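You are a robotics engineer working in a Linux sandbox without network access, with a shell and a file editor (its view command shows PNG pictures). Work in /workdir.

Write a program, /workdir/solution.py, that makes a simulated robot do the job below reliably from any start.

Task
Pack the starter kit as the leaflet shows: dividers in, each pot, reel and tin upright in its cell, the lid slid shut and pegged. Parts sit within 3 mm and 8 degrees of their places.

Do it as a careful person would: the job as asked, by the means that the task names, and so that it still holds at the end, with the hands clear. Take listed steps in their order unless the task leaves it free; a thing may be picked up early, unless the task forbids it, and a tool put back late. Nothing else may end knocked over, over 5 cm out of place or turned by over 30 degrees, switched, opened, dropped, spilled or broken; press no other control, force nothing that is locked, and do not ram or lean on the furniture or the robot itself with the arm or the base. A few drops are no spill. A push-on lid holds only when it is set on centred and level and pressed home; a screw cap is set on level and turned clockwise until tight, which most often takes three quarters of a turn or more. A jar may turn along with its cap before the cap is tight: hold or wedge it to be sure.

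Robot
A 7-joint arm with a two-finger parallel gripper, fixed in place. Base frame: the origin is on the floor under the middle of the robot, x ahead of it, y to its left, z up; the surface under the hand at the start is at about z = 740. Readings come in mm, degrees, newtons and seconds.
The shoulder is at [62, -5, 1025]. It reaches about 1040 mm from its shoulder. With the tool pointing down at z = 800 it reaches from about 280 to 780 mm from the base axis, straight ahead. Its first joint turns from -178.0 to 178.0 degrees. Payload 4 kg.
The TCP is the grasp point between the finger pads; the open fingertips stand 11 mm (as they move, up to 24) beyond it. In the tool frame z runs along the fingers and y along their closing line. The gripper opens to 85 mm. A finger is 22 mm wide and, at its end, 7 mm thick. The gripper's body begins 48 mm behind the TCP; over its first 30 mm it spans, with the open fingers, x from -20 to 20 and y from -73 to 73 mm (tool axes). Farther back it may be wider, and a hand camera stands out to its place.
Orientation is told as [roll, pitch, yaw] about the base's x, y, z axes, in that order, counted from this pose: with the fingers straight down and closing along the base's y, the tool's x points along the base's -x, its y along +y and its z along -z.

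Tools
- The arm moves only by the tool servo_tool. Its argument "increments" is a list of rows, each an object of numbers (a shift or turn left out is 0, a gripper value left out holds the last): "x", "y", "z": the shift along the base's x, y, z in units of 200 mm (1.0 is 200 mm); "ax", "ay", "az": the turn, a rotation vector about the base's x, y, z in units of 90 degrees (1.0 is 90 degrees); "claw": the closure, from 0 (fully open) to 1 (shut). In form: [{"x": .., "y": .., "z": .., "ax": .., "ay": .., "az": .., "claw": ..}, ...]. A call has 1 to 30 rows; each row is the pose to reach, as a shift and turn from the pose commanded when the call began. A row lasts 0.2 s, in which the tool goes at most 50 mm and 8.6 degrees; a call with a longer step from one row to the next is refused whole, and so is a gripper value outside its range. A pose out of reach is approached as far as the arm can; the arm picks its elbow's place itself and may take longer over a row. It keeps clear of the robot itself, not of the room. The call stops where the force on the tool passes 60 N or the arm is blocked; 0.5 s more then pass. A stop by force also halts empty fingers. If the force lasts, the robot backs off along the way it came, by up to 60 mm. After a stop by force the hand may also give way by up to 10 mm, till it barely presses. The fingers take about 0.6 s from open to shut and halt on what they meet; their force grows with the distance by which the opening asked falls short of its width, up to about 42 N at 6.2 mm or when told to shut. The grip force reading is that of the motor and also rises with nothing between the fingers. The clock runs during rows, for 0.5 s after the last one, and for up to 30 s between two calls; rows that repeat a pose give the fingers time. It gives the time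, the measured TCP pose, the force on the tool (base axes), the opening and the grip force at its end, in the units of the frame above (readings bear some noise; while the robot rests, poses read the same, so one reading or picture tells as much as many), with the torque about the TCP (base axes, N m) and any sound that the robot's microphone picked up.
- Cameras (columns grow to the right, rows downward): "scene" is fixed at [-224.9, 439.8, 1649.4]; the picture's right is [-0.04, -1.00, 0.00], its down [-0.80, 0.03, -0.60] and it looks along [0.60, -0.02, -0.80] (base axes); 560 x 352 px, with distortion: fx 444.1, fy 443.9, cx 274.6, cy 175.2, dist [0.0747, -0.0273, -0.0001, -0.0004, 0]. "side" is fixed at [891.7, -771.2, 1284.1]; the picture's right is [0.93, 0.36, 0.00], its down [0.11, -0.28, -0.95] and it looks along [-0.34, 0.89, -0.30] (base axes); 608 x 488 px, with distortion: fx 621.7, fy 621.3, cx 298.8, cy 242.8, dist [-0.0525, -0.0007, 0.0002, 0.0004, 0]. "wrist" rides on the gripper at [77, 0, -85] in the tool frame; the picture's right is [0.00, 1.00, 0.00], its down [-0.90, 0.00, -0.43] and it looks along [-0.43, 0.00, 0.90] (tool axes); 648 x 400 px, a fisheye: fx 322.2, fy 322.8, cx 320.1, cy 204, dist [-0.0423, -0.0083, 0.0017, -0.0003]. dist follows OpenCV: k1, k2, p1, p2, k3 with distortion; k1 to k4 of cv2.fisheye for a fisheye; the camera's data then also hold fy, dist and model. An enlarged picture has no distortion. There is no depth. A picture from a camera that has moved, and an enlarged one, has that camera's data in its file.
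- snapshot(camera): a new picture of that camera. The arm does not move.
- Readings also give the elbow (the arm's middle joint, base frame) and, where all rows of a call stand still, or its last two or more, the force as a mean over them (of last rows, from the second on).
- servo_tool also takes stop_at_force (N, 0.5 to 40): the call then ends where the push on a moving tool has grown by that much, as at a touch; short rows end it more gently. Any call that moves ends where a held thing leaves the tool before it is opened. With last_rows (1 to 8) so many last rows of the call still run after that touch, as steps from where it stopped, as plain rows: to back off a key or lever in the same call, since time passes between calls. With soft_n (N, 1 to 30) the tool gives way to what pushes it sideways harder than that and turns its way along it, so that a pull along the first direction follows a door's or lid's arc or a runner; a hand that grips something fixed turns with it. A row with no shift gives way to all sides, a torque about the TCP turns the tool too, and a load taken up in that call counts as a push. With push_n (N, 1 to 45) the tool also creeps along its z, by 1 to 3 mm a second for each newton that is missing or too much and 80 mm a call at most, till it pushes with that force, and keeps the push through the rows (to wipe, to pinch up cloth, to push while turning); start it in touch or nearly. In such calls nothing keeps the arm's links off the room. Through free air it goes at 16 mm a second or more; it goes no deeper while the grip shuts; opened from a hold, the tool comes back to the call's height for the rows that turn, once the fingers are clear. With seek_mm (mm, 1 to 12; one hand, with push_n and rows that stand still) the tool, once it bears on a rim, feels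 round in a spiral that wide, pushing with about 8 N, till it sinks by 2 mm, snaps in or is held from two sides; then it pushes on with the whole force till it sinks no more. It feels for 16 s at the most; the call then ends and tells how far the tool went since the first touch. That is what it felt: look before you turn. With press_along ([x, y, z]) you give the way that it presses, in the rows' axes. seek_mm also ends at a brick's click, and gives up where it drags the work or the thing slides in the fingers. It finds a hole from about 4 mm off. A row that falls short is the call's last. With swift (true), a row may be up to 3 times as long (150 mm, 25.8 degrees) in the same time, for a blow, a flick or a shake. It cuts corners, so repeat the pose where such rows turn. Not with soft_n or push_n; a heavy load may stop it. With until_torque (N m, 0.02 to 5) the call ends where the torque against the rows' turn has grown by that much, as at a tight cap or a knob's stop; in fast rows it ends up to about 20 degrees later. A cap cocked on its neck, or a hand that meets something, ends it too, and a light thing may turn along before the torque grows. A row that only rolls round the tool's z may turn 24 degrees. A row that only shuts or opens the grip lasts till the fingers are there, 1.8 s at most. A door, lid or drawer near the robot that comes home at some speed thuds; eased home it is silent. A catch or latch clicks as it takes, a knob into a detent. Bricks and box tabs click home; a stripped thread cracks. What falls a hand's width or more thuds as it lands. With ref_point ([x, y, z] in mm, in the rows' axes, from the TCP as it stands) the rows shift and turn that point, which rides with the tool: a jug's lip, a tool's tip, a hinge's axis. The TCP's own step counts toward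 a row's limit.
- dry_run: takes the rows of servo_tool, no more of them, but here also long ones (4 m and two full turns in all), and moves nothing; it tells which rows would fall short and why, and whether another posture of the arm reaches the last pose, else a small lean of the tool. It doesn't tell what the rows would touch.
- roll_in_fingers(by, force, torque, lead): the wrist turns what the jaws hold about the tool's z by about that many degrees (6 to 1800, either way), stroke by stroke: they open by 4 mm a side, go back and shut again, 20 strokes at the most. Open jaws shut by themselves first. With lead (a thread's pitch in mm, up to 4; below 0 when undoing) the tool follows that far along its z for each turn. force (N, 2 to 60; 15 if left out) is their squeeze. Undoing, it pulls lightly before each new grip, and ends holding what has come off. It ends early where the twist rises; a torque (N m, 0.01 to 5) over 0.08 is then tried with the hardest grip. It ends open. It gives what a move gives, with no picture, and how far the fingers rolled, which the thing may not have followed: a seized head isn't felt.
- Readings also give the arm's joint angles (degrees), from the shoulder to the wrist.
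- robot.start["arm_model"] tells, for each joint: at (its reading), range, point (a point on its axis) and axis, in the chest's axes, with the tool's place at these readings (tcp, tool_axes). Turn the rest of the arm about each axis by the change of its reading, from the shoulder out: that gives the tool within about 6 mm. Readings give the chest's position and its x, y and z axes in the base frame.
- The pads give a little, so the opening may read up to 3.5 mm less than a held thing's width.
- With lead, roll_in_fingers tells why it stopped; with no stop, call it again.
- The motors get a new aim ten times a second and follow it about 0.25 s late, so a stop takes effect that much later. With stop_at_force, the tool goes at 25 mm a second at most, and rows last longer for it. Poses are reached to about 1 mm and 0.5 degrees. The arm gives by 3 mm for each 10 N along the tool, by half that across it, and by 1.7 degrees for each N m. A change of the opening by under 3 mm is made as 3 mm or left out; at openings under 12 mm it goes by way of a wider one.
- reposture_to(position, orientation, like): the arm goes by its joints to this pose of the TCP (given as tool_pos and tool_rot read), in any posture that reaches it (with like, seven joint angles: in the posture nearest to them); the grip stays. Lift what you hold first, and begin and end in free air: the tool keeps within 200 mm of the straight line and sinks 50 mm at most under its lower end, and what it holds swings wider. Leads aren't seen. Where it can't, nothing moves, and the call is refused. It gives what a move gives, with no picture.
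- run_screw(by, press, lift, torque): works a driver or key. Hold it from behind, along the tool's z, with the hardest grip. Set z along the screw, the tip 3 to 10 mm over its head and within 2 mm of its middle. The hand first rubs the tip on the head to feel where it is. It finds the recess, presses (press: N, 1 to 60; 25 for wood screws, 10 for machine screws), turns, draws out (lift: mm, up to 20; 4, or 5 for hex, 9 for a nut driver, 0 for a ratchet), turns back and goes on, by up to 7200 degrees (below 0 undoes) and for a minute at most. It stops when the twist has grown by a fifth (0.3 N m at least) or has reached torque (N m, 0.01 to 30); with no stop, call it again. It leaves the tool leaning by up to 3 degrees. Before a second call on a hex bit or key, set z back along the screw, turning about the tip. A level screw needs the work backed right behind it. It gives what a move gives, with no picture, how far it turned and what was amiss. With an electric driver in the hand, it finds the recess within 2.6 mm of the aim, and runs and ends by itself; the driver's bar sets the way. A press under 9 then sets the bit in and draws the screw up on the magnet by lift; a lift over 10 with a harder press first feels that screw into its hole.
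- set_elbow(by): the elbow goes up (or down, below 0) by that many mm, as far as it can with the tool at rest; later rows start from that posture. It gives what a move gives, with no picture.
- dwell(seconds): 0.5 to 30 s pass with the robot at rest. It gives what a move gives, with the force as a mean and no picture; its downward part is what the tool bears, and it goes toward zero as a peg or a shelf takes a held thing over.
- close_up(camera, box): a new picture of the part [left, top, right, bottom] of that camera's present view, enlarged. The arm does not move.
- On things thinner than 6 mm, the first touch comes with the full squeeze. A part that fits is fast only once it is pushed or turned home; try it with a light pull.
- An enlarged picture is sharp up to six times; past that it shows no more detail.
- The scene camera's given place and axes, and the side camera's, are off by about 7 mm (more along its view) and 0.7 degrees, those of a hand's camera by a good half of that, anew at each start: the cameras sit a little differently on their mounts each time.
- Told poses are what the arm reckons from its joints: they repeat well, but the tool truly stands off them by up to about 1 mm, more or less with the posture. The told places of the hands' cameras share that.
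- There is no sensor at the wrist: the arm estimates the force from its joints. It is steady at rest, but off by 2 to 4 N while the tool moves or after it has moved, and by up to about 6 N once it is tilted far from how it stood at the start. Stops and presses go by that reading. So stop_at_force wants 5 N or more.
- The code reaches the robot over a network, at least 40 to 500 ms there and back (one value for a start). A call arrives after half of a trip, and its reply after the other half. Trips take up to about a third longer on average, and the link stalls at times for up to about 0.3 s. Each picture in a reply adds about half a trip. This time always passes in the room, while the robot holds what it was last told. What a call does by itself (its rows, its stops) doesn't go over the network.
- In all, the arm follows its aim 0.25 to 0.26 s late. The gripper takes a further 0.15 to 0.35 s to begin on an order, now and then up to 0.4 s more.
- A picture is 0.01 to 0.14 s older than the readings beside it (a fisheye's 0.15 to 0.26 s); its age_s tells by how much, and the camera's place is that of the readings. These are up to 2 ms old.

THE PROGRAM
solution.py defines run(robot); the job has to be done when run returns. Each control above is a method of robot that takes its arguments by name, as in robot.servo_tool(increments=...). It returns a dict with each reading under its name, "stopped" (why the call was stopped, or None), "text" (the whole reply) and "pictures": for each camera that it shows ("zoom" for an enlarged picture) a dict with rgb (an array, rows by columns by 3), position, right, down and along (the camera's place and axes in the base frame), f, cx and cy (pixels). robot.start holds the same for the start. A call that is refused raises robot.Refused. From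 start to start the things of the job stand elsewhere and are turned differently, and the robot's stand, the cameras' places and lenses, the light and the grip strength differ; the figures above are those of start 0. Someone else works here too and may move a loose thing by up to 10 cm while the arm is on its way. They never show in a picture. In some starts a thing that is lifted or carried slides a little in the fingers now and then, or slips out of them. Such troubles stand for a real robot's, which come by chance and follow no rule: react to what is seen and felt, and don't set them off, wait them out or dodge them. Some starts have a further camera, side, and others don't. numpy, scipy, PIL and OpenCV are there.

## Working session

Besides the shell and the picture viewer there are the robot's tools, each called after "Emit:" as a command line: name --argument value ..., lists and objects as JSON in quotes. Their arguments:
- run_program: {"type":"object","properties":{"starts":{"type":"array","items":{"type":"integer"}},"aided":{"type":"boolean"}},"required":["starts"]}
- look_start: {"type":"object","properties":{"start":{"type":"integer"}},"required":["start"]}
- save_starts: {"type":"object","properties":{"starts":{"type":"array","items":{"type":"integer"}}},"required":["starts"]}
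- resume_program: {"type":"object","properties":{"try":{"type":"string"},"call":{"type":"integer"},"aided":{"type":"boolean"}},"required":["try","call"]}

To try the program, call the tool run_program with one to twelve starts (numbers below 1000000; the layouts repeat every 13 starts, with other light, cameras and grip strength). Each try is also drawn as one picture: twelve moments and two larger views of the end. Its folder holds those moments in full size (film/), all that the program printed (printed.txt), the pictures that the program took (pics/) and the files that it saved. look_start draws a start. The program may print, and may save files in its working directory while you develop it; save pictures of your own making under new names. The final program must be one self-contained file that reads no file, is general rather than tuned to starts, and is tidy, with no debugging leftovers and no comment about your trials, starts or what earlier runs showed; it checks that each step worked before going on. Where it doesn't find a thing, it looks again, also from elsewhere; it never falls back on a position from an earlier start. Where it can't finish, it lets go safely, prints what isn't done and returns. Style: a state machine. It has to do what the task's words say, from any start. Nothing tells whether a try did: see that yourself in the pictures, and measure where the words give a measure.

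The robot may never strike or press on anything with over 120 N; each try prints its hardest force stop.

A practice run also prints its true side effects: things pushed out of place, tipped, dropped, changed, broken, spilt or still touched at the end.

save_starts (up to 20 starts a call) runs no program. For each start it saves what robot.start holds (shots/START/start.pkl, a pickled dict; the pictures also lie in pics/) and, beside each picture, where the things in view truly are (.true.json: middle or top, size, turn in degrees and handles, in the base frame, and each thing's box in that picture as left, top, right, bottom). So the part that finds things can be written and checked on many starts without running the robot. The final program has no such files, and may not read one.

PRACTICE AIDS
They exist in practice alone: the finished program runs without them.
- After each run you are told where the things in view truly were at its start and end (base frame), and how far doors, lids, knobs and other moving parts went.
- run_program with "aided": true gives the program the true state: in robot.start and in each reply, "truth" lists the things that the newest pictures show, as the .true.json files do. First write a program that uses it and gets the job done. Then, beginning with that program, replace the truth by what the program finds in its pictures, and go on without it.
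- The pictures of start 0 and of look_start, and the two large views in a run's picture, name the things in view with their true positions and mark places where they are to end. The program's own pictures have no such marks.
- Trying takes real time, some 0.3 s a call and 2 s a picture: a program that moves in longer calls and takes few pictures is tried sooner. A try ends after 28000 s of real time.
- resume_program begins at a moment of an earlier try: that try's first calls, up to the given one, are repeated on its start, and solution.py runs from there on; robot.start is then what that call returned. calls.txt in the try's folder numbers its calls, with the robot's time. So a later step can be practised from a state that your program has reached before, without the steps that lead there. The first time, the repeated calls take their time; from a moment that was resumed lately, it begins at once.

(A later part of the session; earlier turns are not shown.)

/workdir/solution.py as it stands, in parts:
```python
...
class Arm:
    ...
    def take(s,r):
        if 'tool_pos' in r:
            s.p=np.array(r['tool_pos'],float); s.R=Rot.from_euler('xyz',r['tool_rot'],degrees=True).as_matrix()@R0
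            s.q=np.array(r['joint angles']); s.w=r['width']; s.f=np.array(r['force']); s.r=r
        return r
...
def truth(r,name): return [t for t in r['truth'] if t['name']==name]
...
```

```bash
cd /workdir; mkdir -p src; cat > src/a_head.py <<'EOF'
"""Packs the starter kit: dividers, pots, reels and tin, sliding lid and locking peg.

The job runs as a state machine (class Job). Everything is found with the hand camera,
by fitting edge models of the parts to its pictures. Lengths are in mm, angles in degrees.
"""
import itertools

import cv2
import numpy as np
from scipy.ndimage import gaussian_filter1d, maximum_filter
from scipy.optimize import least_squares, linear_sum_assignment
from scipy.spatial.transform import Rotation

EOF
cat > src/b_geom.py <<'EOF'

# ---------------------------------------------------------------- geometry

X, Y, Z = np.eye(3)
FINGERS_DOWN = np.diag([-1.0, 1.0, -1.0])


class Trouble(Exception):
    """A step did not work as planned; the state machine looks again and tries anew."""


def turn(vector):
    """Rotation matrix of a rotation vector in degrees."""
    return cv2.Rodrigues(np.radians(np.asarray(vector, float)))[0]


def turn_vector(matrix):
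    return Rotation.from_matrix(matrix).as_rotvec(degrees=True)


def wrap(angle, period=360.0):
    return (angle + period / 2) % period - period / 2


def unit(v):
    return v / np.maximum(np.linalg.norm(v, axis=-1, keepdims=True), 1e-12)


def heading(v):
    return float(np.degrees(np.arctan2(v[1], v[0])))


def direction(angle):
    return np.array([np.cos(np.radians(angle)), np.sin(np.radians(angle)), 0.0])


def angle_between(a, b):
    return float(np.degrees(np.arccos(np.clip(unit(a) @ unit(b), -1, 1))))


def swing(a, b):
    """The smallest rotation that takes direction a to direction b."""
    return turn(unit(np.cross(a, b)) * angle_between(a, b))


class Pose:
    """A place p and axes R. pose @ pose chains frames, pose(points) maps points out of the frame."""

    def __init__(self, p=(0, 0, 0), R=np.eye(3)):
        self.p, self.R = np.array(p, float), np.array(R, float)

    def __matmul__(self, other):
        return Pose(self(other.p), self.R @ other.R)

    def __call__(self, points):
        return np.asarray(points, float) @ self.R.T + self.p

    def inv(self):
        return Pose(-self.R.T @ self.p, self.R.T)

    def shifted(self, by):
        return Pose(self.p + by, self.R)

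    def raised(self, by):
        return self.shifted(by * Z)

    def at_height(self, z):
        return self.raised(z - self.p[2])

    def nudged(self, six):
        """Shifted and turned along its own axes."""
        return self @ Pose(six[:3], turn(six[3:6]))

    @property
    def yaw(self):
        return heading(self.R[:, 0])


def level(p, yaw=0.0):
    return Pose(p, turn(yaw * Z))


def hand_axes(yaw, tilt=0.0):
    """Fingers down, turned by yaw, then tilted about their closing line (above 0 lifts the camera)."""
    return turn(yaw * Z) @ turn(tilt * Y) @ FINGERS_DOWN

EOF
cat > src/c_arm.py <<'EOF'

# ---------------------------------------------------------------- the arm

UPPER_ARM, FOREARM, WRIST_TO_TCP = 421.0, 314.0, 310.0
FULL_OPENING = 85.0


def tip_length(opening):
    """How far the fingertips stand beyond the TCP."""
    return float(np.sqrt(57.2 ** 2 - (opening / 2 - 5.5) ** 2) - 32.7)


class Arm:
    """Moves the arm by servo_tool and keeps its last readings."""

    def __init__(self, robot):
        self.robot = robot
        model = robot.start["arm_model"]
        self.shoulder = np.array(robot.start["chest position"]) + [*model["point"][0][:2], 0.0]
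        self.read(robot.start)
        self.aim = self.pose

    def read(self, reply):
        axes = Rotation.from_euler("xyz", reply["tool_rot"], degrees=True).as_matrix()
        self.pose = Pose(reply["tool_pos"], axes @ FINGERS_DOWN)
        self.joints = np.array(reply["joint angles"])
        self.width = reply["width"]
        self.force = np.array(reply["force"])
        self.stopped = reply["stopped"]

    def azimuth(self, p):
        return heading(p - self.shoulder)

    def radius(self, p):
        return float(np.hypot(*(p - self.shoulder)[:2]))

    def around(self, radius, azimuth, z):
        return np.array([*(self.shoulder + radius * direction(azimuth))[:2], z])

    def posture(self, pose):
        """Shoulder-to-wrist distance, wrist bend and last joint's angle, with the elbow up."""
        along = pose.R[:, 2]
        span = pose.p - WRIST_TO_TCP * along - self.shoulder
        reach = np.linalg.norm(span)
        cosine = (UPPER_ARM ** 2 + reach ** 2 - FOREARM ** 2) / (2 * UPPER_ARM * reach)
        lift = np.degrees(np.arccos(np.clip(cosine, -1, 1)))
        elbow = UPPER_ARM * turn(lift * unit(np.cross(span, Z))) @ unit(span)
        hinge = unit(np.cross(along, span - elbow))
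        spin = np.degrees(np.arctan2(np.cross(pose.R[:, 1], hinge) @ along, pose.R[:, 1] @ hinge))
        return reach, angle_between(span - elbow, along), spin

    def reaches(self, pose, most=722.0):
        reach, bend, spin = self.posture(pose)
        return 270 < reach < most and 12 < bend < 110 and abs(spin) < 158

    def route(self, start, goal, polar=False):
        """The way from start to goal as a function of 0..1; the last joint keeps off its stop."""
        leans = [turn_vector(swing(-Z, pose.R[:, 2])) for pose in (start, goal)]
        yaws = [heading((turn(-lean) @ pose.R @ FINGERS_DOWN)[:, 0])
                for lean, pose in zip(leans, (start, goal))]
        sweep = wrap(self.azimuth(goal.p) - self.azimuth(start.p))
        expected = self.posture(goal)[2] - self.posture(start)[2] + sweep
        twist = wrap(yaws[1] - yaws[0])
        if abs(twist) > 20:
            twist = expected + wrap(twist - expected)

        def pose_at(s):
            p = start.p + s * (goal.p - start.p)
            if polar:
                p = self.around((1 - s) * self.radius(start.p) + s * self.radius(goal.p),
                                self.azimuth(start.p) + s * sweep, p[2])
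            return Pose(p, turn((1 - s) * leans[0] + s * leans[1]) @ hand_axes(yaws[0] + s * twist))
        return pose_at

    def steps(self, start, goal, step, polar=False):
        """Poses from start to goal, at most step apart, eased in and out on longer ways."""
        pose_at = self.route(start, goal, polar)
        probes = [pose_at(s) for s in np.linspace(0, 1, 9)]
        rows = 8 * max(max(np.linalg.norm(b.p - a.p) / step,
                           np.linalg.norm(turn_vector(b.R @ a.R.T)) / min(7.5, step))
                       for a, b in zip(probes, probes[1:]))
        weights = np.ones(int(rows) + 1)
        if step > 10 and rows > 1:
            weights = np.r_[0.4, weights, 0.4]
        return [pose_at(s) for s in np.cumsum(weights) / weights.sum()]

    def follow(self, poses, opening=None, **options):
        """Runs through the poses. True if it was not stopped."""
        for chunk in np.array_split(np.arange(len(poses)), (len(poses) + 29) // 30):
            rows = []
            for index in chunk:
                shift = (poses[index].p - self.aim.p) / 200
                twist = turn_vector(poses[index].R @ self.aim.R.T) / 90
                rows.append(dict(zip(("x", "y", "z", "ax", "ay", "az"), map(float, [*shift, *twist]))))
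                if opening is not None:
                    rows[-1]["claw"] = float(np.clip(1 - opening / FULL_OPENING, 0, 1))
            self.read(self.robot.servo_tool(increments=rows, **options))
            if self.stopped:
                self.aim = self.pose
                return False
            self.aim = poses[chunk[-1]]
        return True

    def line(self, *goals, step=30.0, **options):
        """Goes through the goals in straight lines. True if it was not stopped."""
        poses = [self.aim]
        for goal in goals:
            poses += self.steps(poses[-1], goal, step)
        return self.follow(poses[1:], **options)

    def settle(self):
        """In free air the arm stands close to its aim: keeps the remembered aim from drifting."""
        miss = self.pose.p - self.aim.p
        twist = turn_vector(self.pose.R @ self.aim.R.T)
        share = 1.0 if np.linalg.norm(miss) > 2.5 or np.linalg.norm(twist) > 1.5 else 0.25
        self.aim = Pose(self.aim.p + share * miss, turn(share * twist) @ self.aim.R)

    def open_to(self, opening):
        self.follow([self.aim], opening=opening)

    def raise_elbow(self):
        self.read(self.robot.set_elbow(by=300))

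    def unwind(self, pose):
        """Goes to the pose by its joints, ending with the elbow up and the last joint mid-range."""
        angles = Rotation.from_matrix(pose.R @ FINGERS_DOWN).as_euler("xyz", degrees=True)
        like = [self.azimuth(pose.p), 20.0, 0.0, 80.0, 0.0, 70.0, float(self.posture(pose)[2])]
        self.read(self.robot.reposture_to(position=pose.p.tolist(), orientation=angles.tolist(), like=like))
        self.aim = pose
        self.settle()

EOF
cat > dev/e4.py <<'EOF'
np.set_printoptions(suppress=True,precision=1,linewidth=200)
class Spy:
    def __init__(s,robot): s.r=robot; s.start=robot.start; s.Refused=robot.Refused; s.truth=robot.start['truth']; s.last=None
    def __getattr__(s,n):
        def f(**k):
            r=getattr(s.r,n)(**k); s.truth=r.get('truth',s.truth); s.last=r; return r
        return f
def run(robot):
    robot=Spy(robot); a=Arm(robot); out=[]
    T0=[dict(t) for t in robot.truth]
    def cur(i): return robot.truth[i]
    def moved(skip):
        for i,(t,u) in enumerate(zip(T0,robot.truth)):
            if i!=skip and np.linalg.norm(np.subtract(t['centre'],u['centre']))>4:
                print('MOVED',robot.last['time_s'],t['name'],t['centre'],u['centre'],t['yaw'],u['yaw'],'hand',a.pose.p); T0[i]=dict(u)
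    p=a.around(450,a.azimuth(a.pose.p),1000); a.unwind(Pose(p,hand_axes(a.azimuth(p)-180)))
    box=np.array(T0[0]['centre'])
    todo=[i for i,t in enumerate(T0) if t['name']=='short divider'][:2]+[i for i,t in enumerate(T0) if t['size'][0]==38 and a.radius(np.array(t['centre']))<700][:5]
    for i in todo:
        for k in range(2):
            t=cur(i); c=np.array(t['centre']); div=t['size'][0]>50; w=4 if div else 38
            best=None
            for yaw in ([t['yaw'],t['yaw']+180] if div else np.arange(0,360,15.)):
                G=Pose([c[0],c[1],t['foot_top_z'][1]-(14 if div else 10)+tip_length(w)],hand_axes(yaw))
                if not a.reaches(G): continue
                cl=min(np.hypot(*(np.array(u['centre'])-G([0,s*35,0]))[:2])-(60 if u['name']=='kit box' else 0) for j,u in enumerate(robot.truth) if j!=i for s in(-1,1))
                if best is None or cl>best[0]: best=(cl,G)
            G=best[1]
            a.follow(a.steps(a.aim,G.at_height(900),45,True),opening=w+14); moved(-1)
            a.line(G.raised(45)); moved(-1)
            if np.linalg.norm(np.array(cur(i)['centre'])-c)<3: break
            a.line(G.at_height(900))
        a.line(G,step=10); moved(-1); a.open_to(0)
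        def rel():
            u=cur(i); return '%s t%d y%d w%.1f'%(a.pose.inv()(u['centre']).round(0),u['tilt'],wrap(u['yaw']-a.pose.yaw),a.width), a.pose.inv()(u['centre']),u['tilt']
        s0,r0,t0=rel(); log=[]
        B=Pose([box[0],box[1],880],G.R)
        for nm,P in [('lift',G.raised(30)),('up',G.at_height(880)),('carry',B),('low',B.at_height(865)),('back',G.at_height(880)),('down',G.raised(20))]:
            a.line(P); s,r,tt=rel(); moved(i)
            if np.linalg.norm(r-r0)>1.9 or abs(tt-t0)>1 or a.stopped: log.append('%s@%.0f %s %s'%(nm,robot.last['time_s'],s,a.stopped or '')); r0=r;t0=tt
            if a.width<w-3.6: log.append('LOST '+str(cur(i))+robot.last['text'].split('chest axes')[1][55:]); break
        print(t['name'],s0,log)
        if a.width>w-3.6: a.line(G,step=4,stop_at_force=8)
        a.open_to(w+10); a.line(a.aim.at_height(880)); T0[i]=dict(cur(i))
EOF
cat src/a_head.py src/b_geom.py src/c_arm.py dev/e4.py > solution.py
```

```text
(no output)
```

Emit:
run_program --starts '[0,2,3,5,6,7,11,13]' --aided true

```text
start 0: the program ran to its end; ended at 187 s after 87 calls; force stops 0; side effects: none; picture: runs/007_start0/film.png
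truly, at the start (base frame, mm): kit box middle [493.0, 476.0, 771.0], turned 50.0 degrees; long divider middle [594.0, 287.0, 759.0], turned -54.0 degrees; short divider middle [507.0, 223.0, 759.0], turned -54.0 degrees; short divider middle [536.0, 244.0, 759.0], turned -54.0 degrees; short divider middle [565.0, 265.0, 759.0], turned -54.0 degrees; red bead pot middle [437.0, 582.0, 760.0], turned -34.0 degrees; yellow bead pot middle [194.0, 477.0, 760.0], turned -61.0 degrees; green bead pot middle [260.0, 786.0, 760.0], turned -126.0 degrees; purple bead pot middle [348.0, 519.0, 760.0], turned 90.0 degrees; pink bead pot middle [209.0, 629.0, 760.0], turned -156.0 degrees; white thread reel middle [279.0, 449.0, 760.0], turned 38.0 degrees; blue thread reel middle [311.0, 610.0, 760.0], turned -22.0 degrees; clasp tin middle [254.0, 692.0, 759.0], turned -173.0 degrees; sliding lid middle [745.0, 323.0, 752.0], turned -46.0 degrees; locking peg middle [308.0, 411.0, 756.0], turned -111.0 degrees; divider rack middle [551.0, 255.0, 746.0], turned -54.0 degrees
truly, at the end (base frame, mm): kit box middle [493.0, 476.0, 771.0], turned 50.0 degrees; long divider middle [594.0, 287.0, 759.0], turned -54.0 degrees; short divider middle [508.0, 222.0, 759.0], turned -54.0 degrees; short divider middle [536.0, 244.0, 759.0], turned -54.0 degrees; short divider middle [565.0, 265.0, 759.0], turned -54.0 degrees; red bead pot middle [489.0, 634.0, 760.0], turned -29.0 degrees; yellow bead pot middle [195.0, 477.0, 760.0], turned -60.0 degrees; green bead pot middle [260.0, 786.0, 760.0], turned -126.0 degrees; purple bead pot middle [348.0, 520.0, 760.0], turned 90.0 degrees; pink bead pot middle [209.0, 630.0, 760.0], turned -156.0 degrees; white thread reel middle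 [278.0, 449.0, 760.0], turned 39.0 degrees; blue thread reel middle [311.0, 610.0, 760.0], turned -22.0 degrees; clasp tin middle [254.0, 692.0, 759.0], turned -173.0 degrees; sliding lid middle [745.0, 323.0, 752.0], turned -46.0 degrees; locking peg middle [308.0, 411.0, 756.0], turned -111.0 degrees; peg block middle [410.0, 325.0, 751.0], turned -45.0 degrees
MOVED 22.9 divider rack [551.0, 255.0, 746.0] [410.0, 325.0, 751.0] -54.0 -45.0 hand [492.4 476.  880. ]
MOVED 26.9 peg block [410.0, 325.0, 751.0] [551.0, 255.0, 746.0] -45.0 -54.0 hand [506.8 222.8 879.7]
short divider [-0.  0. 24.] t0 y179 w4.2 []
MOVED 51.0 divider rack [551.0, 255.0, 746.0] [410.0, 325.0, 751.0] -54.0 -45.0 hand [492.  475.9 880.2]
MOVED 54.8 peg block [410.0, 325.0, 751.0] [551.0, 255.0, 746.0] -45.0 -54.0 hand [535.6 243.7 880.7]
short divider [ 0. -0. 25.] t0 y0 w4.2 []
MOVED 65.2 divider rack [551.0, 255.0, 746.0] [694.0, 675.0, 873.0] -54.0 -50.0 hand [436.  582.1 900. ]
MOVED 68.9 red bead pot [437.0, 582.0, 760.0] [489.0, 634.0, 760.0] -34.0 -29.0 hand [435.7 582.7 793.1]
MOVED 68.9 starter kit leaflet [694.0, 675.0, 873.0] [410.0, 325.0, 751.0] -50.0 -45.0 hand [435.7 582.7 793.1]
MOVED 72.1 peg block [410.0, 325.0, 751.0] [694.0, 675.0, 873.0] -45.0 -50.0 hand [436.3 582.3 823.6]
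red bead pot [-18. -72.  33.] t0 y31 w0.0 ['lift@72 [-18. -72.  63.] t0 y31 w0.0 ', "LOST {'name': 'red bead pot', 'centre': [489.0, 634.0, 760.0], 'size': [38.0, 38.0, 40.0], 'yaw': -29.0, 'tilt': 0, 'foot_top_z': [740.0, 780.0]}"]
MOVED 77.7 starter kit leaflet [694.0, 675.0, 873.0] [410.0, 325.0, 751.0] -50.0 -45.0 hand [193.1 477.3 900.7]
yellow bead pot [ 1. -0. 34.] t0 y-45 w37.2 ['carry@89 [ 2. -1. 37.] t0 y-44 w37.2 ']
purple bead pot [-1.  0. 34.] t0 y-74 w37.6 []
pink bead pot [-1.  0. 34.] t0 y-20 w37.6 []
white thread reel [ 0. -0. 33.] t0 y98 w37.2 []

start 2: the program ran to its end; ended at 197 s after 94 calls; force stops 0; side effects: none; picture: runs/007_start2/film.png
truly, at the start (base frame, mm): kit box middle [504.0, 472.0, 771.0], turned -52.0 degrees; long divider middle [711.0, 220.0, 759.0], turned -48.0 degrees; short divider middle [630.0, 148.0, 759.0], turned -48.0 degrees; short divider middle [657.0, 172.0, 759.0], turned -48.0 degrees; short divider middle [684.0, 196.0, 759.0], turned -48.0 degrees; red bead pot middle [446.0, 715.0, 760.0], turned 54.0 degrees; yellow bead pot middle [299.0, 469.0, 760.0], turned -113.0 degrees; green bead pot middle [512.0, 682.0, 760.0], turned 170.0 degrees; purple bead pot middle [369.0, 406.0, 760.0], turned 104.0 degrees; pink bead pot middle [206.0, 655.0, 760.0], turned -150.0 degrees; white thread reel middle [253.0, 577.0, 760.0], turned 140.0 degrees; blue thread reel middle [311.0, 758.0, 760.0], turned -70.0 degrees; clasp tin middle [314.0, 607.0, 759.0], turned 30.0 degrees; sliding lid middle [799.0, 337.0, 752.0], turned 137.0 degrees; locking peg middle [568.0, 328.0, 756.0], turned -136.0 degrees; peg block middle [481.0, 325.0, 751.0], turned -45.0 degrees
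truly, at the end (base frame, mm): kit box middle [504.0, 472.0, 771.0], turned -52.0 degrees; long divider middle [711.0, 220.0, 759.0], turned -48.0 degrees; short divider middle [630.0, 149.0, 759.0], turned -48.0 degrees; short divider middle [657.0, 173.0, 759.0], turned -48.0 degrees; short divider middle [684.0, 196.0, 759.0], turned -48.0 degrees; red bead pot middle [446.0, 715.0, 760.0], turned 54.0 degrees; yellow bead pot middle [299.0, 469.0, 760.0], turned -110.0 degrees; green bead pot middle [512.0, 682.0, 760.0], turned 170.0 degrees; purple bead pot middle [369.0, 407.0, 760.0], turned 104.0 degrees; pink bead pot middle [207.0, 655.0, 760.0], turned -145.0 degrees; white thread reel middle [479.0, 484.0, 768.0], turned 136.0 degrees; blue thread reel middle [311.0, 758.0, 760.0], turned -70.0 degrees; clasp tin middle [314.0, 608.0, 759.0], turned 31.0 degrees; sliding lid middle [799.0, 337.0, 752.0], turned 137.0 degrees; locking peg middle [568.0, 328.0, 756.0], turned -136.0 degrees; peg block middle [481.0, 325.0, 751.0], turned -45.0 degrees
MOVED 10.3 peg block [481.0, 325.0, 751.0] [670.0, 184.0, 746.0] -45.0 -48.0 hand [630.4 147.7 899.3]
MOVED 21.4 divider rack [670.0, 184.0, 746.0] [481.0, 325.0, 751.0] -48.0 -45.0 hand [503.7 471.6 879.7]
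MOVED 25.9 peg block [481.0, 325.0, 751.0] [670.0, 184.0, 746.0] -45.0 -48.0 hand [629.7 147.7 880.1]
short divider [ 1.  1. 25.] t0 y-179 w4.0 []
MOVED 45.1 divider rack [670.0, 184.0, 746.0] [481.0, 325.0, 751.0] -48.0 -45.0 hand [503.9 471.8 879.9]
MOVED 49.6 peg block [481.0, 325.0, 751.0] [671.0, 184.0, 746.0] -45.0 -48.0 hand [657.1 171.7 879.8]
short divider [ 1.  1. 24.] t1 y-179 w4.0 []
MOVED 62.2 divider rack [671.0, 184.0, 746.0] [481.0, 325.0, 751.0] -48.0 -45.0 hand [298.5 468.6 898.9]
yellow bead pot [-0. -1. 34.] t0 y-67 w37.6 []
purple bead pot [-0.  0. 33.] t0 y-75 w37.6 []
pink bead pot [-0. -0. 33.] t0 y-89 w37.6 []
white thread reel [ 0.  1. 33.] t0 y-39 w37.6 ['back@166 [-41. -16. 100.] t0 y-43 w0.0 stopped in row 4: the held thing left the tool; the commanded pose is now the measured one', "LOST {'name': 'white thread reel', 'centre': [479.0, 484.0, 768.0], 'size': [38.0, 38.0, 40.0], 'yaw': 136.0, 'tilt': 0, 'foot_top_z': [748.0, 788.0]}topped in row 4: the held thing left the tool; the commanded pose is now the measured one"]
clasp tin [-1. -1. 32.] t0 y75 w37.6 []

start 3: the program ran to its end; ended at 179 s after 93 calls; force stops 0; side effects: none; picture: runs/007_start3/film.png
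truly, at the start (base frame, mm): kit box middle [437.0, 300.0, 771.0], turned 135.0 degrees; long divider middle [586.0, 110.0, 759.0], turned -73.0 degrees; short divider middle [482.0, 79.0, 759.0], turned -73.0 degrees; short divider middle [517.0, 89.0, 759.0], turned -73.0 degrees; short divider middle [551.0, 100.0, 759.0], turned -73.0 degrees; red bead pot middle [142.0, 395.0, 760.0], turned -45.0 degrees; yellow bead pot middle [598.0, 385.0, 760.0], turned 55.0 degrees; green bead pot middle [97.0, 622.0, 760.0], turned 61.0 degrees; purple bead pot middle [264.0, 490.0, 760.0], turned -39.0 degrees; pink bead pot middle [223.0, 401.0, 760.0], turned 128.0 degrees; white thread reel middle [290.0, 554.0, 760.0], turned -20.0 degrees; blue thread reel middle [455.0, 520.0, 760.0], turned 49.0 degrees; clasp tin middle [257.0, 325.0, 759.0], turned 48.0 degrees; sliding lid middle [784.0, 154.0, 752.0], turned 125.0 degrees; locking peg middle [646.0, 325.0, 756.0], turned -54.0 degrees; peg block middle [410.0, 184.0, 751.0], turned -45.0 degrees
truly, at the end (base frame, mm): kit box middle [437.0, 300.0, 771.0], turned 135.0 degrees; long divider middle [585.0, 110.0, 759.0], turned -73.0 degrees; short divider middle [482.0, 79.0, 759.0], turned -73.0 degrees; short divider middle [516.0, 90.0, 759.0], turned -73.0 degrees; short divider middle [551.0, 100.0, 759.0], turned -73.0 degrees; red bead pot middle [142.0, 395.0, 760.0], turned -45.0 degrees; yellow bead pot middle [598.0, 385.0, 760.0], turned 55.0 degrees; green bead pot middle [96.0, 622.0, 760.0], turned 61.0 degrees; purple bead pot middle [264.0, 491.0, 760.0], turned -39.0 degrees; pink bead pot middle [223.0, 401.0, 760.0], turned 128.0 degrees; white thread reel middle [290.0, 554.0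, 760.0], turned -20.0 degrees; blue thread reel middle [455.0, 520.0, 760.0], turned 49.0 degrees; clasp tin middle [257.0, 325.0, 759.0], turned 48.0 degrees; sliding lid middle [784.0, 154.0, 752.0], turned 125.0 degrees; locking peg middle [646.0, 325.0, 756.0], turned -54.0 degrees; peg block middle [410.0, 184.0, 751.0], turned -45.0 degrees
MOVED 11.1 peg block [410.0, 184.0, 751.0] [534.0, 95.0, 746.0] -45.0 -73.0 hand [481.7  79.2 900.2]
MOVED 20.9 divider rack [534.0, 95.0, 746.0] [410.0, 184.0, 751.0] -73.0 -45.0 hand [436.5 300.3 880.1]
MOVED 24.3 peg block [410.0, 184.0, 751.0] [534.0, 95.0, 746.0] -45.0 -73.0 hand [482.2  79.1 880.4]
short divider [-0.  0. 24.] t0 y-180 w4.0 []
MOVED 41.9 divider rack [534.0, 95.0, 746.0] [410.0, 184.0, 751.0] -73.0 -45.0 hand [436.4 299.3 880.1]
MOVED 45.3 peg block [410.0, 184.0, 751.0] [534.0, 95.0, 746.0] -45.0 -73.0 hand [516.2  88.2 880. ]
short divider [ 1. -0. 24.] t0 y-180 w4.0 []
MOVED 55.4 divider rack [534.0, 95.0, 746.0] [410.0, 184.0, 751.0] -73.0 -45.0 hand [141.4 394.7 900.5]
red bead pot [-1.  0. 33.] t0 y135 w37.2 []
MOVED 84.4 peg block [410.0, 184.0, 751.0] [754.0, 470.0, 873.0] -45.0 -41.0 hand [598.1 384.4 899.4]
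MOVED 94.3 starter kit leaflet [754.0, 470.0, 873.0] [410.0, 184.0, 751.0] -41.0 -45.0 hand [436.5 299.4 880. ]
MOVED 97.7 peg block [410.0, 184.0, 751.0] [754.0, 470.0, 873.0] -45.0 -41.0 hand [597.1 384.6 880.2]
yellow bead pot [-0. -0. 33.] t0 y100 w37.2 []
MOVED 119.9 starter kit leaflet [754.0, 470.0, 873.0] [410.0, 184.0, 751.0] -41.0 -45.0 hand [436.4 299.  879.5]
green bead pot [-1. -0. 33.] t0 y91 w37.6 []
purple bead pot [ 1.  1. 33.] t0 y-113 w37.2 []
pink bead pot [ 0. -1. 33.] t0 y158 w37.6 []

start 5: the program ran to its end; ended at 203 s after 92 calls; force stops 0; side effects: none; picture: runs/007_start5/film.png
truly, at the start (base frame, mm): kit box middle [463.0, 376.0, 771.0], turned -44.0 degrees; long divider middle [655.0, 149.0, 759.0], turned -27.0 degrees; short divider middle [606.0, 52.0, 759.0], turned -27.0 degrees; short divider middle [623.0, 84.0, 759.0], turned -27.0 degrees; short divider middle [639.0, 116.0, 759.0], turned -27.0 degrees; red bead pot middle [354.0, 317.0, 760.0], turned 62.0 degrees; yellow bead pot middle [93.0, 534.0, 760.0], turned -5.0 degrees; green bead pot middle [162.0, 573.0, 760.0], turned 152.0 degrees; purple bead pot middle [527.0, 487.0, 760.0], turned -47.0 degrees; pink bead pot middle [227.0, 445.0, 760.0], turned 23.0 degrees; white thread reel middle [248.0, 537.0, 760.0], turned 37.0 degrees; blue thread reel middle [397.0, 638.0, 760.0], turned -27.0 degrees; clasp tin middle [490.0, 556.0, 759.0], turned -12.0 degrees; sliding lid middle [799.0, 229.0, 752.0], turned -44.0 degrees; locking peg middle [583.0, 482.0, 756.0], turned -159.0 degrees; peg block middle [445.0, 219.0, 751.0], turned -45.0 degrees
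truly, at the end (base frame, mm): kit box middle [463.0, 376.0, 771.0], turned -44.0 degrees; long divider middle [655.0, 149.0, 759.0], turned -27.0 degrees; short divider middle [606.0, 51.0, 759.0], turned -27.0 degrees; short divider middle [622.0, 84.0, 759.0], turned -27.0 degrees; short divider middle [639.0, 116.0, 759.0], turned -27.0 degrees; red bead pot middle [354.0, 317.0, 760.0], turned 62.0 degrees; yellow bead pot middle [93.0, 534.0, 760.0], turned -5.0 degrees; green bead pot middle [162.0, 573.0, 760.0], turned 152.0 degrees; purple bead pot middle [527.0, 487.0, 760.0], turned -48.0 degrees; pink bead pot middle [227.0, 446.0, 760.0], turned 23.0 degrees; white thread reel middle [248.0, 537.0, 760.0], turned 37.0 degrees; blue thread reel middle [397.0, 638.0, 760.0], turned -27.0 degrees; clasp tin middle [490.0, 556.0, 759.0], turned -12.0 degrees; sliding lid middle [799.0, 229.0, 752.0], turned -44.0 degrees; locking peg middle [583.0, 482.0, 756.0], turned -159.0 degrees; peg block middle [445.0, 219.0, 751.0], turned -45.0 degrees
MOVED 13.4 peg block [445.0, 219.0, 751.0] [631.0, 100.0, 746.0] -45.0 -27.0 hand [606.3  52.1 899.4]
MOVED 25.3 divider rack [631.0, 100.0, 746.0] [445.0, 219.0, 751.0] -27.0 -45.0 hand [462.6 376.  880. ]
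MOVED 30.0 peg block [445.0, 219.0, 751.0] [631.0, 100.0, 746.0] -45.0 -27.0 hand [606.1  51.5 879.6]
short divider [-0.  0. 24.] t0 y-179 w4.0 []
MOVED 51.3 divider rack [631.0, 100.0, 746.0] [445.0, 219.0, 751.0] -27.0 -45.0 hand [463.3 376.3 880.5]
MOVED 56.2 peg block [445.0, 219.0, 751.0] [631.0, 100.0, 746.0] -45.0 -27.0 hand [623.5  83.5 879.9]
short divider [ 1. -0. 25.] t0 y179 w4.0 []
MOVED 68.2 divider rack [631.0, 100.0, 746.0] [445.0, 219.0, 751.0] -27.0 -45.0 hand [353.7 316.7 899.9]
red bead pot [ 0. -0. 33.] t0 y32 w37.6 []
yellow bead pot [-0. -0. 33.] t0 y145 w37.6 []
green bead pot [ 0. -1. 33.] t0 y-43 w37.2 []
MOVED 151.1 peg block [445.0, 219.0, 751.0] [744.0, 545.0, 873.0] -45.0 -45.0 hand [527.2 486.8 901.3]
MOVED 163.3 starter kit leaflet [744.0, 545.0, 873.0] [445.0, 219.0, 751.0] -45.0 -45.0 hand [462.8 375.8 879.7]
MOVED 166.6 peg block [445.0, 219.0, 751.0] [744.0, 545.0, 873.0] -45.0 -45.0 hand [527.  486.5 879.5]
purple bead pot [-0.  0. 33.] t0 y118 w37.2 ['up@161 [ 1.  0. 37.] t0 y117 w37.2 ']
MOVED 178.9 starter kit leaflet [744.0, 545.0, 873.0] [445.0, 219.0, 751.0] -45.0 -45.0 hand [227.1 445.  899.8]
pink bead pot [ 1.  0. 33.] t0 y-51 w37.6 []

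start 6: the program ran to its end; ended at 186 s after 88 calls; force stops 0; side effects: none; picture: runs/007_start6/film.png
truly, at the start (base frame, mm): kit box middle [462.0, 365.0, 771.0], turned 129.0 degrees; long divider middle [653.0, 177.0, 759.0], turned -42.0 degrees; short divider middle [580.0, 97.0, 759.0], turned -42.0 degrees; short divider middle [604.0, 123.0, 759.0], turned -42.0 degrees; short divider middle [628.0, 150.0, 759.0], turned -42.0 degrees; red bead pot middle [283.0, 652.0, 760.0], turned -124.0 degrees; yellow bead pot middle [345.0, 606.0, 760.0], turned 116.0 degrees; green bead pot middle [240.0, 421.0, 760.0], turned 21.0 degrees; purple bead pot middle [247.0, 548.0, 760.0], turned 87.0 degrees; pink bead pot middle [596.0, 389.0, 760.0], turned 63.0 degrees; white thread reel middle [166.0, 659.0, 760.0], turned 31.0 degrees; blue thread reel middle [307.0, 326.0, 760.0], turned 159.0 degrees; clasp tin middle [195.0, 489.0, 759.0], turned 86.0 degrees; sliding lid middle [770.0, 227.0, 752.0], turned -50.0 degrees; locking peg middle [397.0, 528.0, 756.0], turned 80.0 degrees; peg block middle [410.0, 255.0, 751.0], turned -45.0 degrees
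truly, at the end (base frame, mm): kit box middle [462.0, 365.0, 771.0], turned 129.0 degrees; long divider middle [652.0, 176.0, 759.0], turned -42.0 degrees; short divider middle [579.0, 95.0, 759.0], turned -42.0 degrees; short divider middle [603.0, 122.0, 759.0], turned -42.0 degrees; short divider middle [627.0, 149.0, 759.0], turned -42.0 degrees; red bead pot middle [283.0, 651.0, 760.0], turned -124.0 degrees; yellow bead pot middle [344.0, 605.0, 760.0], turned 116.0 degrees; green bead pot middle [229.0, 413.0, 760.0], turned 19.0 degrees; purple bead pot middle [247.0, 548.0, 760.0], turned 87.0 degrees; pink bead pot middle [596.0, 389.0, 760.0], turned 63.0 degrees; white thread reel middle [166.0, 659.0, 760.0], turned 31.0 degrees; blue thread reel middle [307.0, 326.0, 760.0], turned 159.0 degrees; clasp tin middle [195.0, 489.0, 759.0], turned 86.0 degrees; sliding lid middle [770.0, 227.0, 752.0], turned -50.0 degrees; locking peg middle [397.0, 528.0, 756.0], turned 80.0 degrees; starter kit leaflet middle [643.0, 634.0, 873.0], turned -39.0 degrees
MOVED 12.1 peg block [410.0, 255.0, 751.0] [616.0, 137.0, 746.0] -45.0 -42.0 hand [580.4  96.9 900.4]
MOVED 23.3 divider rack [616.0, 137.0, 746.0] [410.0, 255.0, 751.0] -42.0 -45.0 hand [461.7 364.9 879.3]
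MOVED 27.4 peg block [410.0, 255.0, 751.0] [616.0, 136.0, 746.0] -45.0 -42.0 hand [579.8  96.6 880.4]
short divider [-1. -1. 25.] t0 y-179 w4.0 []
MOVED 47.1 divider rack [616.0, 136.0, 746.0] [410.0, 255.0, 751.0] -42.0 -45.0 hand [461.8 365.  880. ]
MOVED 51.2 peg block [410.0, 255.0, 751.0] [615.0, 136.0, 746.0] -45.0 -42.0 hand [604.3 122.8 879.6]
short divider [-0. -1. 24.] t1 y-179 w4.0 []
MOVED 64.5 divider rack [615.0, 136.0, 746.0] [643.0, 634.0, 873.0] -42.0 -39.0 hand [283.  652.3 899.4]
MOVED 76.5 starter kit leaflet [643.0, 634.0, 873.0] [410.0, 255.0, 751.0] -39.0 -45.0 hand [461.7 365.1 880.5]
MOVED 81.0 peg block [410.0, 255.0, 751.0] [643.0, 634.0, 873.0] -45.0 -39.0 hand [283.  651.8 879.6]
red bead pot [-1.  1. 33.] t0 y-79 w37.2 []
MOVED 101.5 starter kit leaflet [643.0, 634.0, 873.0] [410.0, 255.0, 751.0] -39.0 -45.0 hand [462.1 364.6 880. ]
MOVED 105.7 peg block [410.0, 255.0, 751.0] [643.0, 634.0, 873.0] -45.0 -39.0 hand [344.3 605.7 879.9]
yellow bead pot [-0.  1. 33.] t0 y145 w37.6 []
MOVED 114.8 starter kit leaflet [643.0, 634.0, 873.0] [410.0, 255.0, 751.0] -39.0 -45.0 hand [240.1 420.7 899.8]
green bead pot [-1.  1. 33.] t0 y81 w37.2 ['lift@122 [ 1. 13. 63.] t0 y79 w13.1 stopped in row 2: the held thing left the tool; the commanded pose is now the measured one', "LOST {'name': 'green bead pot', 'centre': [229.0, 413.0, 760.0], 'size': [38.0, 38.0, 40.0], 'yaw': 19.0, 'tilt': 0, 'foot_top_z': [740.0, 780.0]}topped in row 2: the held thing left the tool; the commanded pose is now the measured one"]
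purple bead pot [ 0. -1. 33.] t0 y-138 w37.2 []
MOVED 164.7 peg block [410.0, 255.0, 751.0] [643.0, 634.0, 873.0] -45.0 -39.0 hand [596.3 389.3 900.3]
MOVED 168.4 starter kit leaflet [643.0, 634.0, 873.0] [410.0, 255.0, 751.0] -39.0 -45.0 hand [596.2 389.5 792.9]
MOVED 173.2 peg block [410.0, 255.0, 751.0] [643.0, 634.0, 873.0] -45.0 -39.0 hand [595.9 389.  879.7]
MOVED 175.4 starter kit leaflet [643.0, 634.0, 873.0] [410.0, 255.0, 751.0] -39.0 -45.0 hand [461.7 364.5 880.2]
MOVED 178.7 peg block [410.0, 255.0, 751.0] [643.0, 634.0, 873.0] -45.0 -39.0 hand [595.6 389.1 879.5]
MOVED 180.6 starter kit leaflet [643.0, 634.0, 873.0] [410.0, 255.0, 751.0] -39.0 -45.0 hand [596.1 389.3 812.5]
pink bead pot [-0.  0. 33.] t0 y48 w37.2 []

start 7: the program ran to its end; ended at 173 s after 87 calls; force stops 0; side effects: none; picture: runs/007_start7/film.png
truly, at the start (base frame, mm): kit box middle [416.0, 370.0, 771.0], turned -45.0 degrees; long divider middle [632.0, 110.0, 759.0], turned -47.0 degrees; short divider middle [553.0, 37.0, 759.0], turned -47.0 degrees; short divider middle [579.0, 61.0, 759.0], turned -47.0 degrees; short divider middle [605.0, 86.0, 759.0], turned -47.0 degrees; red bead pot middle [284.0, 310.0, 760.0], turned 7.0 degrees; yellow bead pot middle [117.0, 648.0, 760.0], turned 10.0 degrees; green bead pot middle [160.0, 592.0, 760.0], turned -143.0 degrees; purple bead pot middle [266.0, 747.0, 760.0], turned -42.0 degrees; pink bead pot middle [327.0, 527.0, 760.0], turned -132.0 degrees; white thread reel middle [256.0, 493.0, 760.0], turned -98.0 degrees; blue thread reel middle [437.0, 518.0, 760.0], turned -11.0 degrees; clasp tin middle [207.0, 383.0, 759.0], turned -115.0 degrees; sliding lid middle [854.0, 237.0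, 752.0], turned 98.0 degrees; locking peg middle [502.0, 175.0, 756.0], turned 75.0 degrees; peg block middle [375.0, 219.0, 751.0], turned -45.0 degrees
truly, at the end (base frame, mm): kit box middle [416.0, 370.0, 771.0], turned -45.0 degrees; long divider middle [632.0, 110.0, 759.0], turned -47.0 degrees; short divider middle [553.0, 37.0, 759.0], turned -47.0 degrees; short divider middle [579.0, 61.0, 759.0], turned -46.0 degrees; short divider middle [605.0, 86.0, 759.0], turned -47.0 degrees; red bead pot middle [284.0, 310.0, 760.0], turned 7.0 degrees; yellow bead pot middle [137.0, 669.0, 760.0], turned 11.0 degrees; green bead pot middle [161.0, 591.0, 760.0], turned -140.0 degrees; purple bead pot middle [266.0, 747.0, 760.0], turned -42.0 degrees; pink bead pot middle [373.0, 585.0, 760.0], turned -127.0 degrees; white thread reel middle [257.0, 493.0, 760.0], turned -98.0 degrees; blue thread reel middle [437.0, 518.0, 760.0], turned -11.0 degrees; clasp tin middle [207.0, 383.0, 759.0], turned -115.0 degrees; sliding lid middle [854.0, 237.0, 752.0], turned 98.0 degrees; locking peg middle [502.0, 175.0, 756.0], turned 75.0 degrees; peg block middle [375.0, 219.0, 751.0], turned -45.0 degrees
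MOVED 10.5 peg block [375.0, 219.0, 751.0] [592.0, 73.0, 746.0] -45.0 -47.0 hand [553.   36.9 899.5]
MOVED 21.8 divider rack [592.0, 73.0, 746.0] [375.0, 219.0, 751.0] -47.0 -45.0 hand [416.1 370.5 879.9]
MOVED 26.4 peg block [375.0, 219.0, 751.0] [592.0, 74.0, 746.0] -45.0 -47.0 hand [553.2  36.3 880. ]
short divider [ 0.  0. 24.] t0 y0 w4.0 []
short divider [-0.  1. 25.] t0 y0 w4.0 ['up@42 [  0.  -0. 120.] t0 y0 w0.0 stopped in row 5: the held thing left the tool; the commanded pose is now the measured one', "LOST {'name': 'short divider', 'centre': [579.0, 61.0, 759.0], 'size': [103.0, 4.0, 28.0], 'yaw': -46.0, 'tilt': 0, 'foot_top_z': [745.0, 773.0]}topped in row 5: the held thing left the tool; the commanded pose is now the measured one"]
MOVED 52.6 divider rack [592.0, 74.0, 746.0] [375.0, 219.0, 751.0] -47.0 -45.0 hand [284.  309.6 899.8]
red bead pot [ 1. -1. 33.] t0 y172 w37.2 []
yellow bead pot [-1. -0. 33.] t0 y55 w37.5 ['up@88 [ -0. -28. 121.] t0 y56 w26.4 stopped in row 4: the held thing left the tool; the commanded pose is now the measured one', "LOST {'name': 'yellow bead pot', 'centre': [137.0, 669.0, 760.0], 'size': [38.0, 38.0, 40.0], 'yaw': 11.0, 'tilt': 0, 'foot_top_z': [740.0, 780.0]}topped in row 4: the held thing left the tool; the commanded pose is now the measured one"]
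green bead pot [ 0. -1. 34.] t0 y-67 w37.5 ['down@110 [ 1. -1. 55.] t0 y-64 w20.1 stopped in row 5: the held thing left the tool; the commanded pose is now the measured one', "LOST {'name': 'green bead pot', 'centre': [161.0, 591.0, 760.0], 'size': [38.0, 38.0, 40.0], 'yaw': -140.0, 'tilt': 0, 'foot_top_z': [740.0, 780.0]}topped in row 5: the held thing left the tool; the commanded pose is now the measured one"]
MOVED 123.0 peg block [375.0, 219.0, 751.0] [642.0, 580.0, 873.0] -45.0 -59.0 hand [327.1 526.9 899.9]
MOVED 124.7 pink bead pot [327.0, 527.0, 760.0] [370.0, 580.0, 760.0] -132.0 -127.0 hand [327.3 527.  837.4]
MOVED 129.7 pink bead pot [370.0, 580.0, 760.0] [373.0, 584.0, 760.0] -127.0 -127.0 hand [372.5 584.3 899.5]
MOVED 140.4 starter kit leaflet [642.0, 580.0, 873.0] [375.0, 219.0, 751.0] -59.0 -45.0 hand [416.  370.1 880.7]
MOVED 144.2 peg block [375.0, 219.0, 751.0] [642.0, 580.0, 873.0] -45.0 -59.0 hand [372.9 583.8 879.5]
pink bead pot [ 0. -0. 33.] t0 y97 w37.2 []
MOVED 153.2 starter kit leaflet [642.0, 580.0, 873.0] [375.0, 219.0, 751.0] -59.0 -45.0 hand [255.9 493.5 900.5]
white thread reel [ 0.  1. 33.] t0 y172 w37.2 []

start 11: the program ran to its end; ended at 191 s after 97 calls; force stops 0; side effects: none; picture: runs/007_start11/film.png
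truly, at the start (base frame, mm): kit box middle [495.0, 374.0, 771.0], turned -52.0 degrees; long divider middle [654.0, 140.0, 759.0], turned -40.0 degrees; short divider middle [584.0, 58.0, 759.0], turned -40.0 degrees; short divider middle [607.0, 85.0, 759.0], turned -40.0 degrees; short divider middle [630.0, 113.0, 759.0], turned -40.0 degrees; red bead pot middle [357.0, 296.0, 760.0], turned -118.0 degrees; yellow bead pot middle [236.0, 438.0, 760.0], turned -54.0 degrees; green bead pot middle [212.0, 505.0, 760.0], turned -115.0 degrees; purple bead pot middle [300.0, 382.0, 760.0], turned -63.0 degrees; pink bead pot middle [189.0, 617.0, 760.0], turned -56.0 degrees; white thread reel middle [397.0, 555.0, 760.0], turned -125.0 degrees; blue thread reel middle [485.0, 548.0, 760.0], turned -136.0 degrees; clasp tin middle [285.0, 611.0, 759.0], turned -77.0 degrees; sliding lid middle [846.0, 208.0, 752.0], turned -112.0 degrees; locking peg middle [330.0, 520.0, 756.0], turned 139.0 degrees; peg block middle [445.0, 219.0, 751.0], turned -45.0 degrees
truly, at the end (base frame, mm): kit box middle [495.0, 374.0, 771.0], turned -52.0 degrees; long divider middle [653.0, 140.0, 759.0], turned -40.0 degrees; short divider middle [583.0, 58.0, 759.0], turned -40.0 degrees; short divider middle [607.0, 85.0, 759.0], turned -40.0 degrees; short divider middle [630.0, 112.0, 759.0], turned -40.0 degrees; red bead pot middle [358.0, 296.0, 760.0], turned -118.0 degrees; yellow bead pot middle [237.0, 437.0, 760.0], turned -53.0 degrees; green bead pot middle [157.0, 526.0, 760.0], turned -116.0 degrees; purple bead pot middle [300.0, 382.0, 760.0], turned -63.0 degrees; pink bead pot middle [188.0, 617.0, 760.0], turned -56.0 degrees; white thread reel middle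 [397.0, 555.0, 760.0], turned -125.0 degrees; blue thread reel middle [485.0, 548.0, 760.0], turned -136.0 degrees; clasp tin middle [285.0, 611.0, 759.0], turned -77.0 degrees; sliding lid middle [846.0, 208.0, 752.0], turned -112.0 degrees; locking peg middle [330.0, 520.0, 756.0], turned 139.0 degrees
MOVED 10.1 peg block [445.0, 219.0, 751.0] [619.0, 99.0, 746.0] -45.0 -40.0 hand [584.4  57.8 900.1]
MOVED 20.5 divider rack [619.0, 99.0, 746.0] [445.0, 219.0, 751.0] -40.0 -45.0 hand [494.8 374.3 880. ]
MOVED 24.5 peg block [445.0, 219.0, 751.0] [619.0, 99.0, 746.0] -45.0 -40.0 hand [584.5  57.5 880.6]
short divider [ 0.  0. 24.] t0 y-179 w4.0 []
MOVED 42.9 divider rack [619.0, 99.0, 746.0] [445.0, 219.0, 751.0] -40.0 -45.0 hand [494.6 374.7 879.9]
MOVED 46.9 peg block [445.0, 219.0, 751.0] [618.0, 99.0, 746.0] -45.0 -40.0 hand [606.8  85.  879.6]
short divider [-0.  1. 24.] t0 y-179 w4.0 []
MOVED 56.2 divider rack [618.0, 99.0, 746.0] [445.0, 219.0, 751.0] -40.0 -45.0 hand [356.4 295.6 900.6]
red bead pot [-0.  0. 33.] t0 y62 w37.2 []
yellow bead pot [ 0. -0. 33.] t0 y6 w37.2 []
MOVED 107.1 green bead pot [212.0, 505.0, 760.0] [156.0, 525.0, 760.0] -115.0 -116.0 hand [212.8 505.1 838.1]
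green bead pot [ 0.  1. 33.] t0 y154 w37.2 []
purple bead pot [ 0. -0. 33.] t0 y-18 w37.6 []
pink bead pot [ 1.  0. 33.] t0 y93 w37.6 []

start 13: the program ran to its end; ended at 181 s after 89 calls; force stops 0; side effects: none; picture: runs/007_start13/film.png
truly, at the start (base frame, mm): kit box middle [493.0, 476.0, 771.0], turned 50.0 degrees; long divider middle [594.0, 287.0, 759.0], turned -54.0 degrees; short divider middle [507.0, 223.0, 759.0], turned -54.0 degrees; short divider middle [536.0, 244.0, 759.0], turned -54.0 degrees; short divider middle [565.0, 265.0, 759.0], turned -54.0 degrees; red bead pot middle [437.0, 582.0, 760.0], turned -34.0 degrees; yellow bead pot middle [194.0, 477.0, 760.0], turned -61.0 degrees; green bead pot middle [260.0, 786.0, 760.0], turned -126.0 degrees; purple bead pot middle [348.0, 519.0, 760.0], turned 90.0 degrees; pink bead pot middle [209.0, 629.0, 760.0], turned -156.0 degrees; white thread reel middle [279.0, 449.0, 760.0], turned 38.0 degrees; blue thread reel middle [311.0, 610.0, 760.0], turned -22.0 degrees; clasp tin middle [254.0, 692.0, 759.0], turned -173.0 degrees; sliding lid middle [745.0, 323.0, 752.0], turned -46.0 degrees; locking peg middle [308.0, 411.0, 756.0], turned -111.0 degrees; peg block middle [410.0, 325.0, 751.0], turned -45.0 degrees
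truly, at the end (base frame, mm): kit box middle [493.0, 476.0, 771.0], turned 50.0 degrees; long divider middle [594.0, 286.0, 759.0], turned -54.0 degrees; short divider middle [507.0, 222.0, 759.0], turned -54.0 degrees; short divider middle [545.0, 516.0, 775.0], turned 19.0 degrees; short divider middle [565.0, 265.0, 759.0], turned -54.0 degrees; red bead pot middle [437.0, 583.0, 760.0], turned -34.0 degrees; yellow bead pot middle [194.0, 477.0, 760.0], turned -61.0 degrees; green bead pot middle [260.0, 786.0, 760.0], turned -126.0 degrees; purple bead pot middle [348.0, 518.0, 760.0], turned 88.0 degrees; pink bead pot middle [210.0, 629.0, 760.0], turned -161.0 degrees; white thread reel middle [279.0, 449.0, 760.0], turned 39.0 degrees; blue thread reel middle [311.0, 610.0, 760.0], turned -22.0 degrees; clasp tin middle [254.0, 692.0, 759.0], turned -173.0 degrees; sliding lid middle [745.0, 323.0, 752.0], turned -46.0 degrees; locking peg middle [308.0, 411.0, 756.0], turned -111.0 degrees; peg block middle [410.0, 325.0, 751.0], turned -45.0 degrees
MOVED 12.3 peg block [410.0, 325.0, 751.0] [551.0, 255.0, 746.0] -45.0 -54.0 hand [507.1 222.8 900.5]
MOVED 23.1 divider rack [551.0, 255.0, 746.0] [410.0, 325.0, 751.0] -54.0 -45.0 hand [493.  475.8 879.8]
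MOVED 26.9 peg block [410.0, 325.0, 751.0] [550.0, 254.0, 746.0] -45.0 -54.0 hand [507.  222.8 880.3]
short divider [-1. -1. 25.] t0 y-179 w4.1 []
MOVED 45.7 divider rack [550.0, 254.0, 746.0] [410.0, 325.0, 751.0] -54.0 -45.0 hand [492.8 476.1 880.2]
short divider [ 0. -0. 24.] t0 y-179 w4.1 ['carry@46 [-6. 65. 98.] t81 y-115 w0.0 stopped in row 10: the held thing left the tool; the commanded pose is now the measured one', "LOST {'name': 'short divider', 'centre': [549.0, 509.0, 782.0], 'size': [103.0, 4.0, 28.0], 'yaw': 10.0, 'tilt': 81, 'foot_top_z': [750.0, 814.0]}topped in row 10: the held thing left the tool; the commanded pose is now the measured one"]
MOVED 54.2 peg block [410.0, 325.0, 751.0] [694.0, 675.0, 873.0] -45.0 -50.0 hand [436.8 581.8 900.4]
MOVED 57.6 starter kit leaflet [694.0, 675.0, 873.0] [410.0, 325.0, 751.0] -50.0 -45.0 hand [437.2 581.9 793.3]
MOVED 60.6 peg block [410.0, 325.0, 751.0] [694.0, 675.0, 873.0] -45.0 -50.0 hand [436.8 582.  823.9]
MOVED 64.0 starter kit leaflet [694.0, 675.0, 873.0] [410.0, 325.0, 751.0] -50.0 -45.0 hand [492.6 475.8 880.5]
MOVED 67.2 peg block [410.0, 325.0, 751.0] [694.0, 675.0, 873.0] -45.0 -50.0 hand [436.6 581.7 879.6]
red bead pot [-0.  0. 33.] t0 y26 w37.2 []
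MOVED 76.5 starter kit leaflet [694.0, 675.0, 873.0] [410.0, 325.0, 751.0] -50.0 -45.0 hand [194.1 476.3 899.7]
yellow bead pot [-0. -0. 33.] t0 y-46 w37.2 []
purple bead pot [-0. -1. 33.] t0 y-75 w37.7 []
pink bead pot [-1. -1. 33.] t0 y-20 w37.7 ['back@143 [ 0. -1. 36.] t0 y-25 w37.2 ']
white thread reel [ 0.  0. 33.] t0 y97 w37.2 ['back@174 [-0. -1. 36.] t0 y98 w37.2 ']
```

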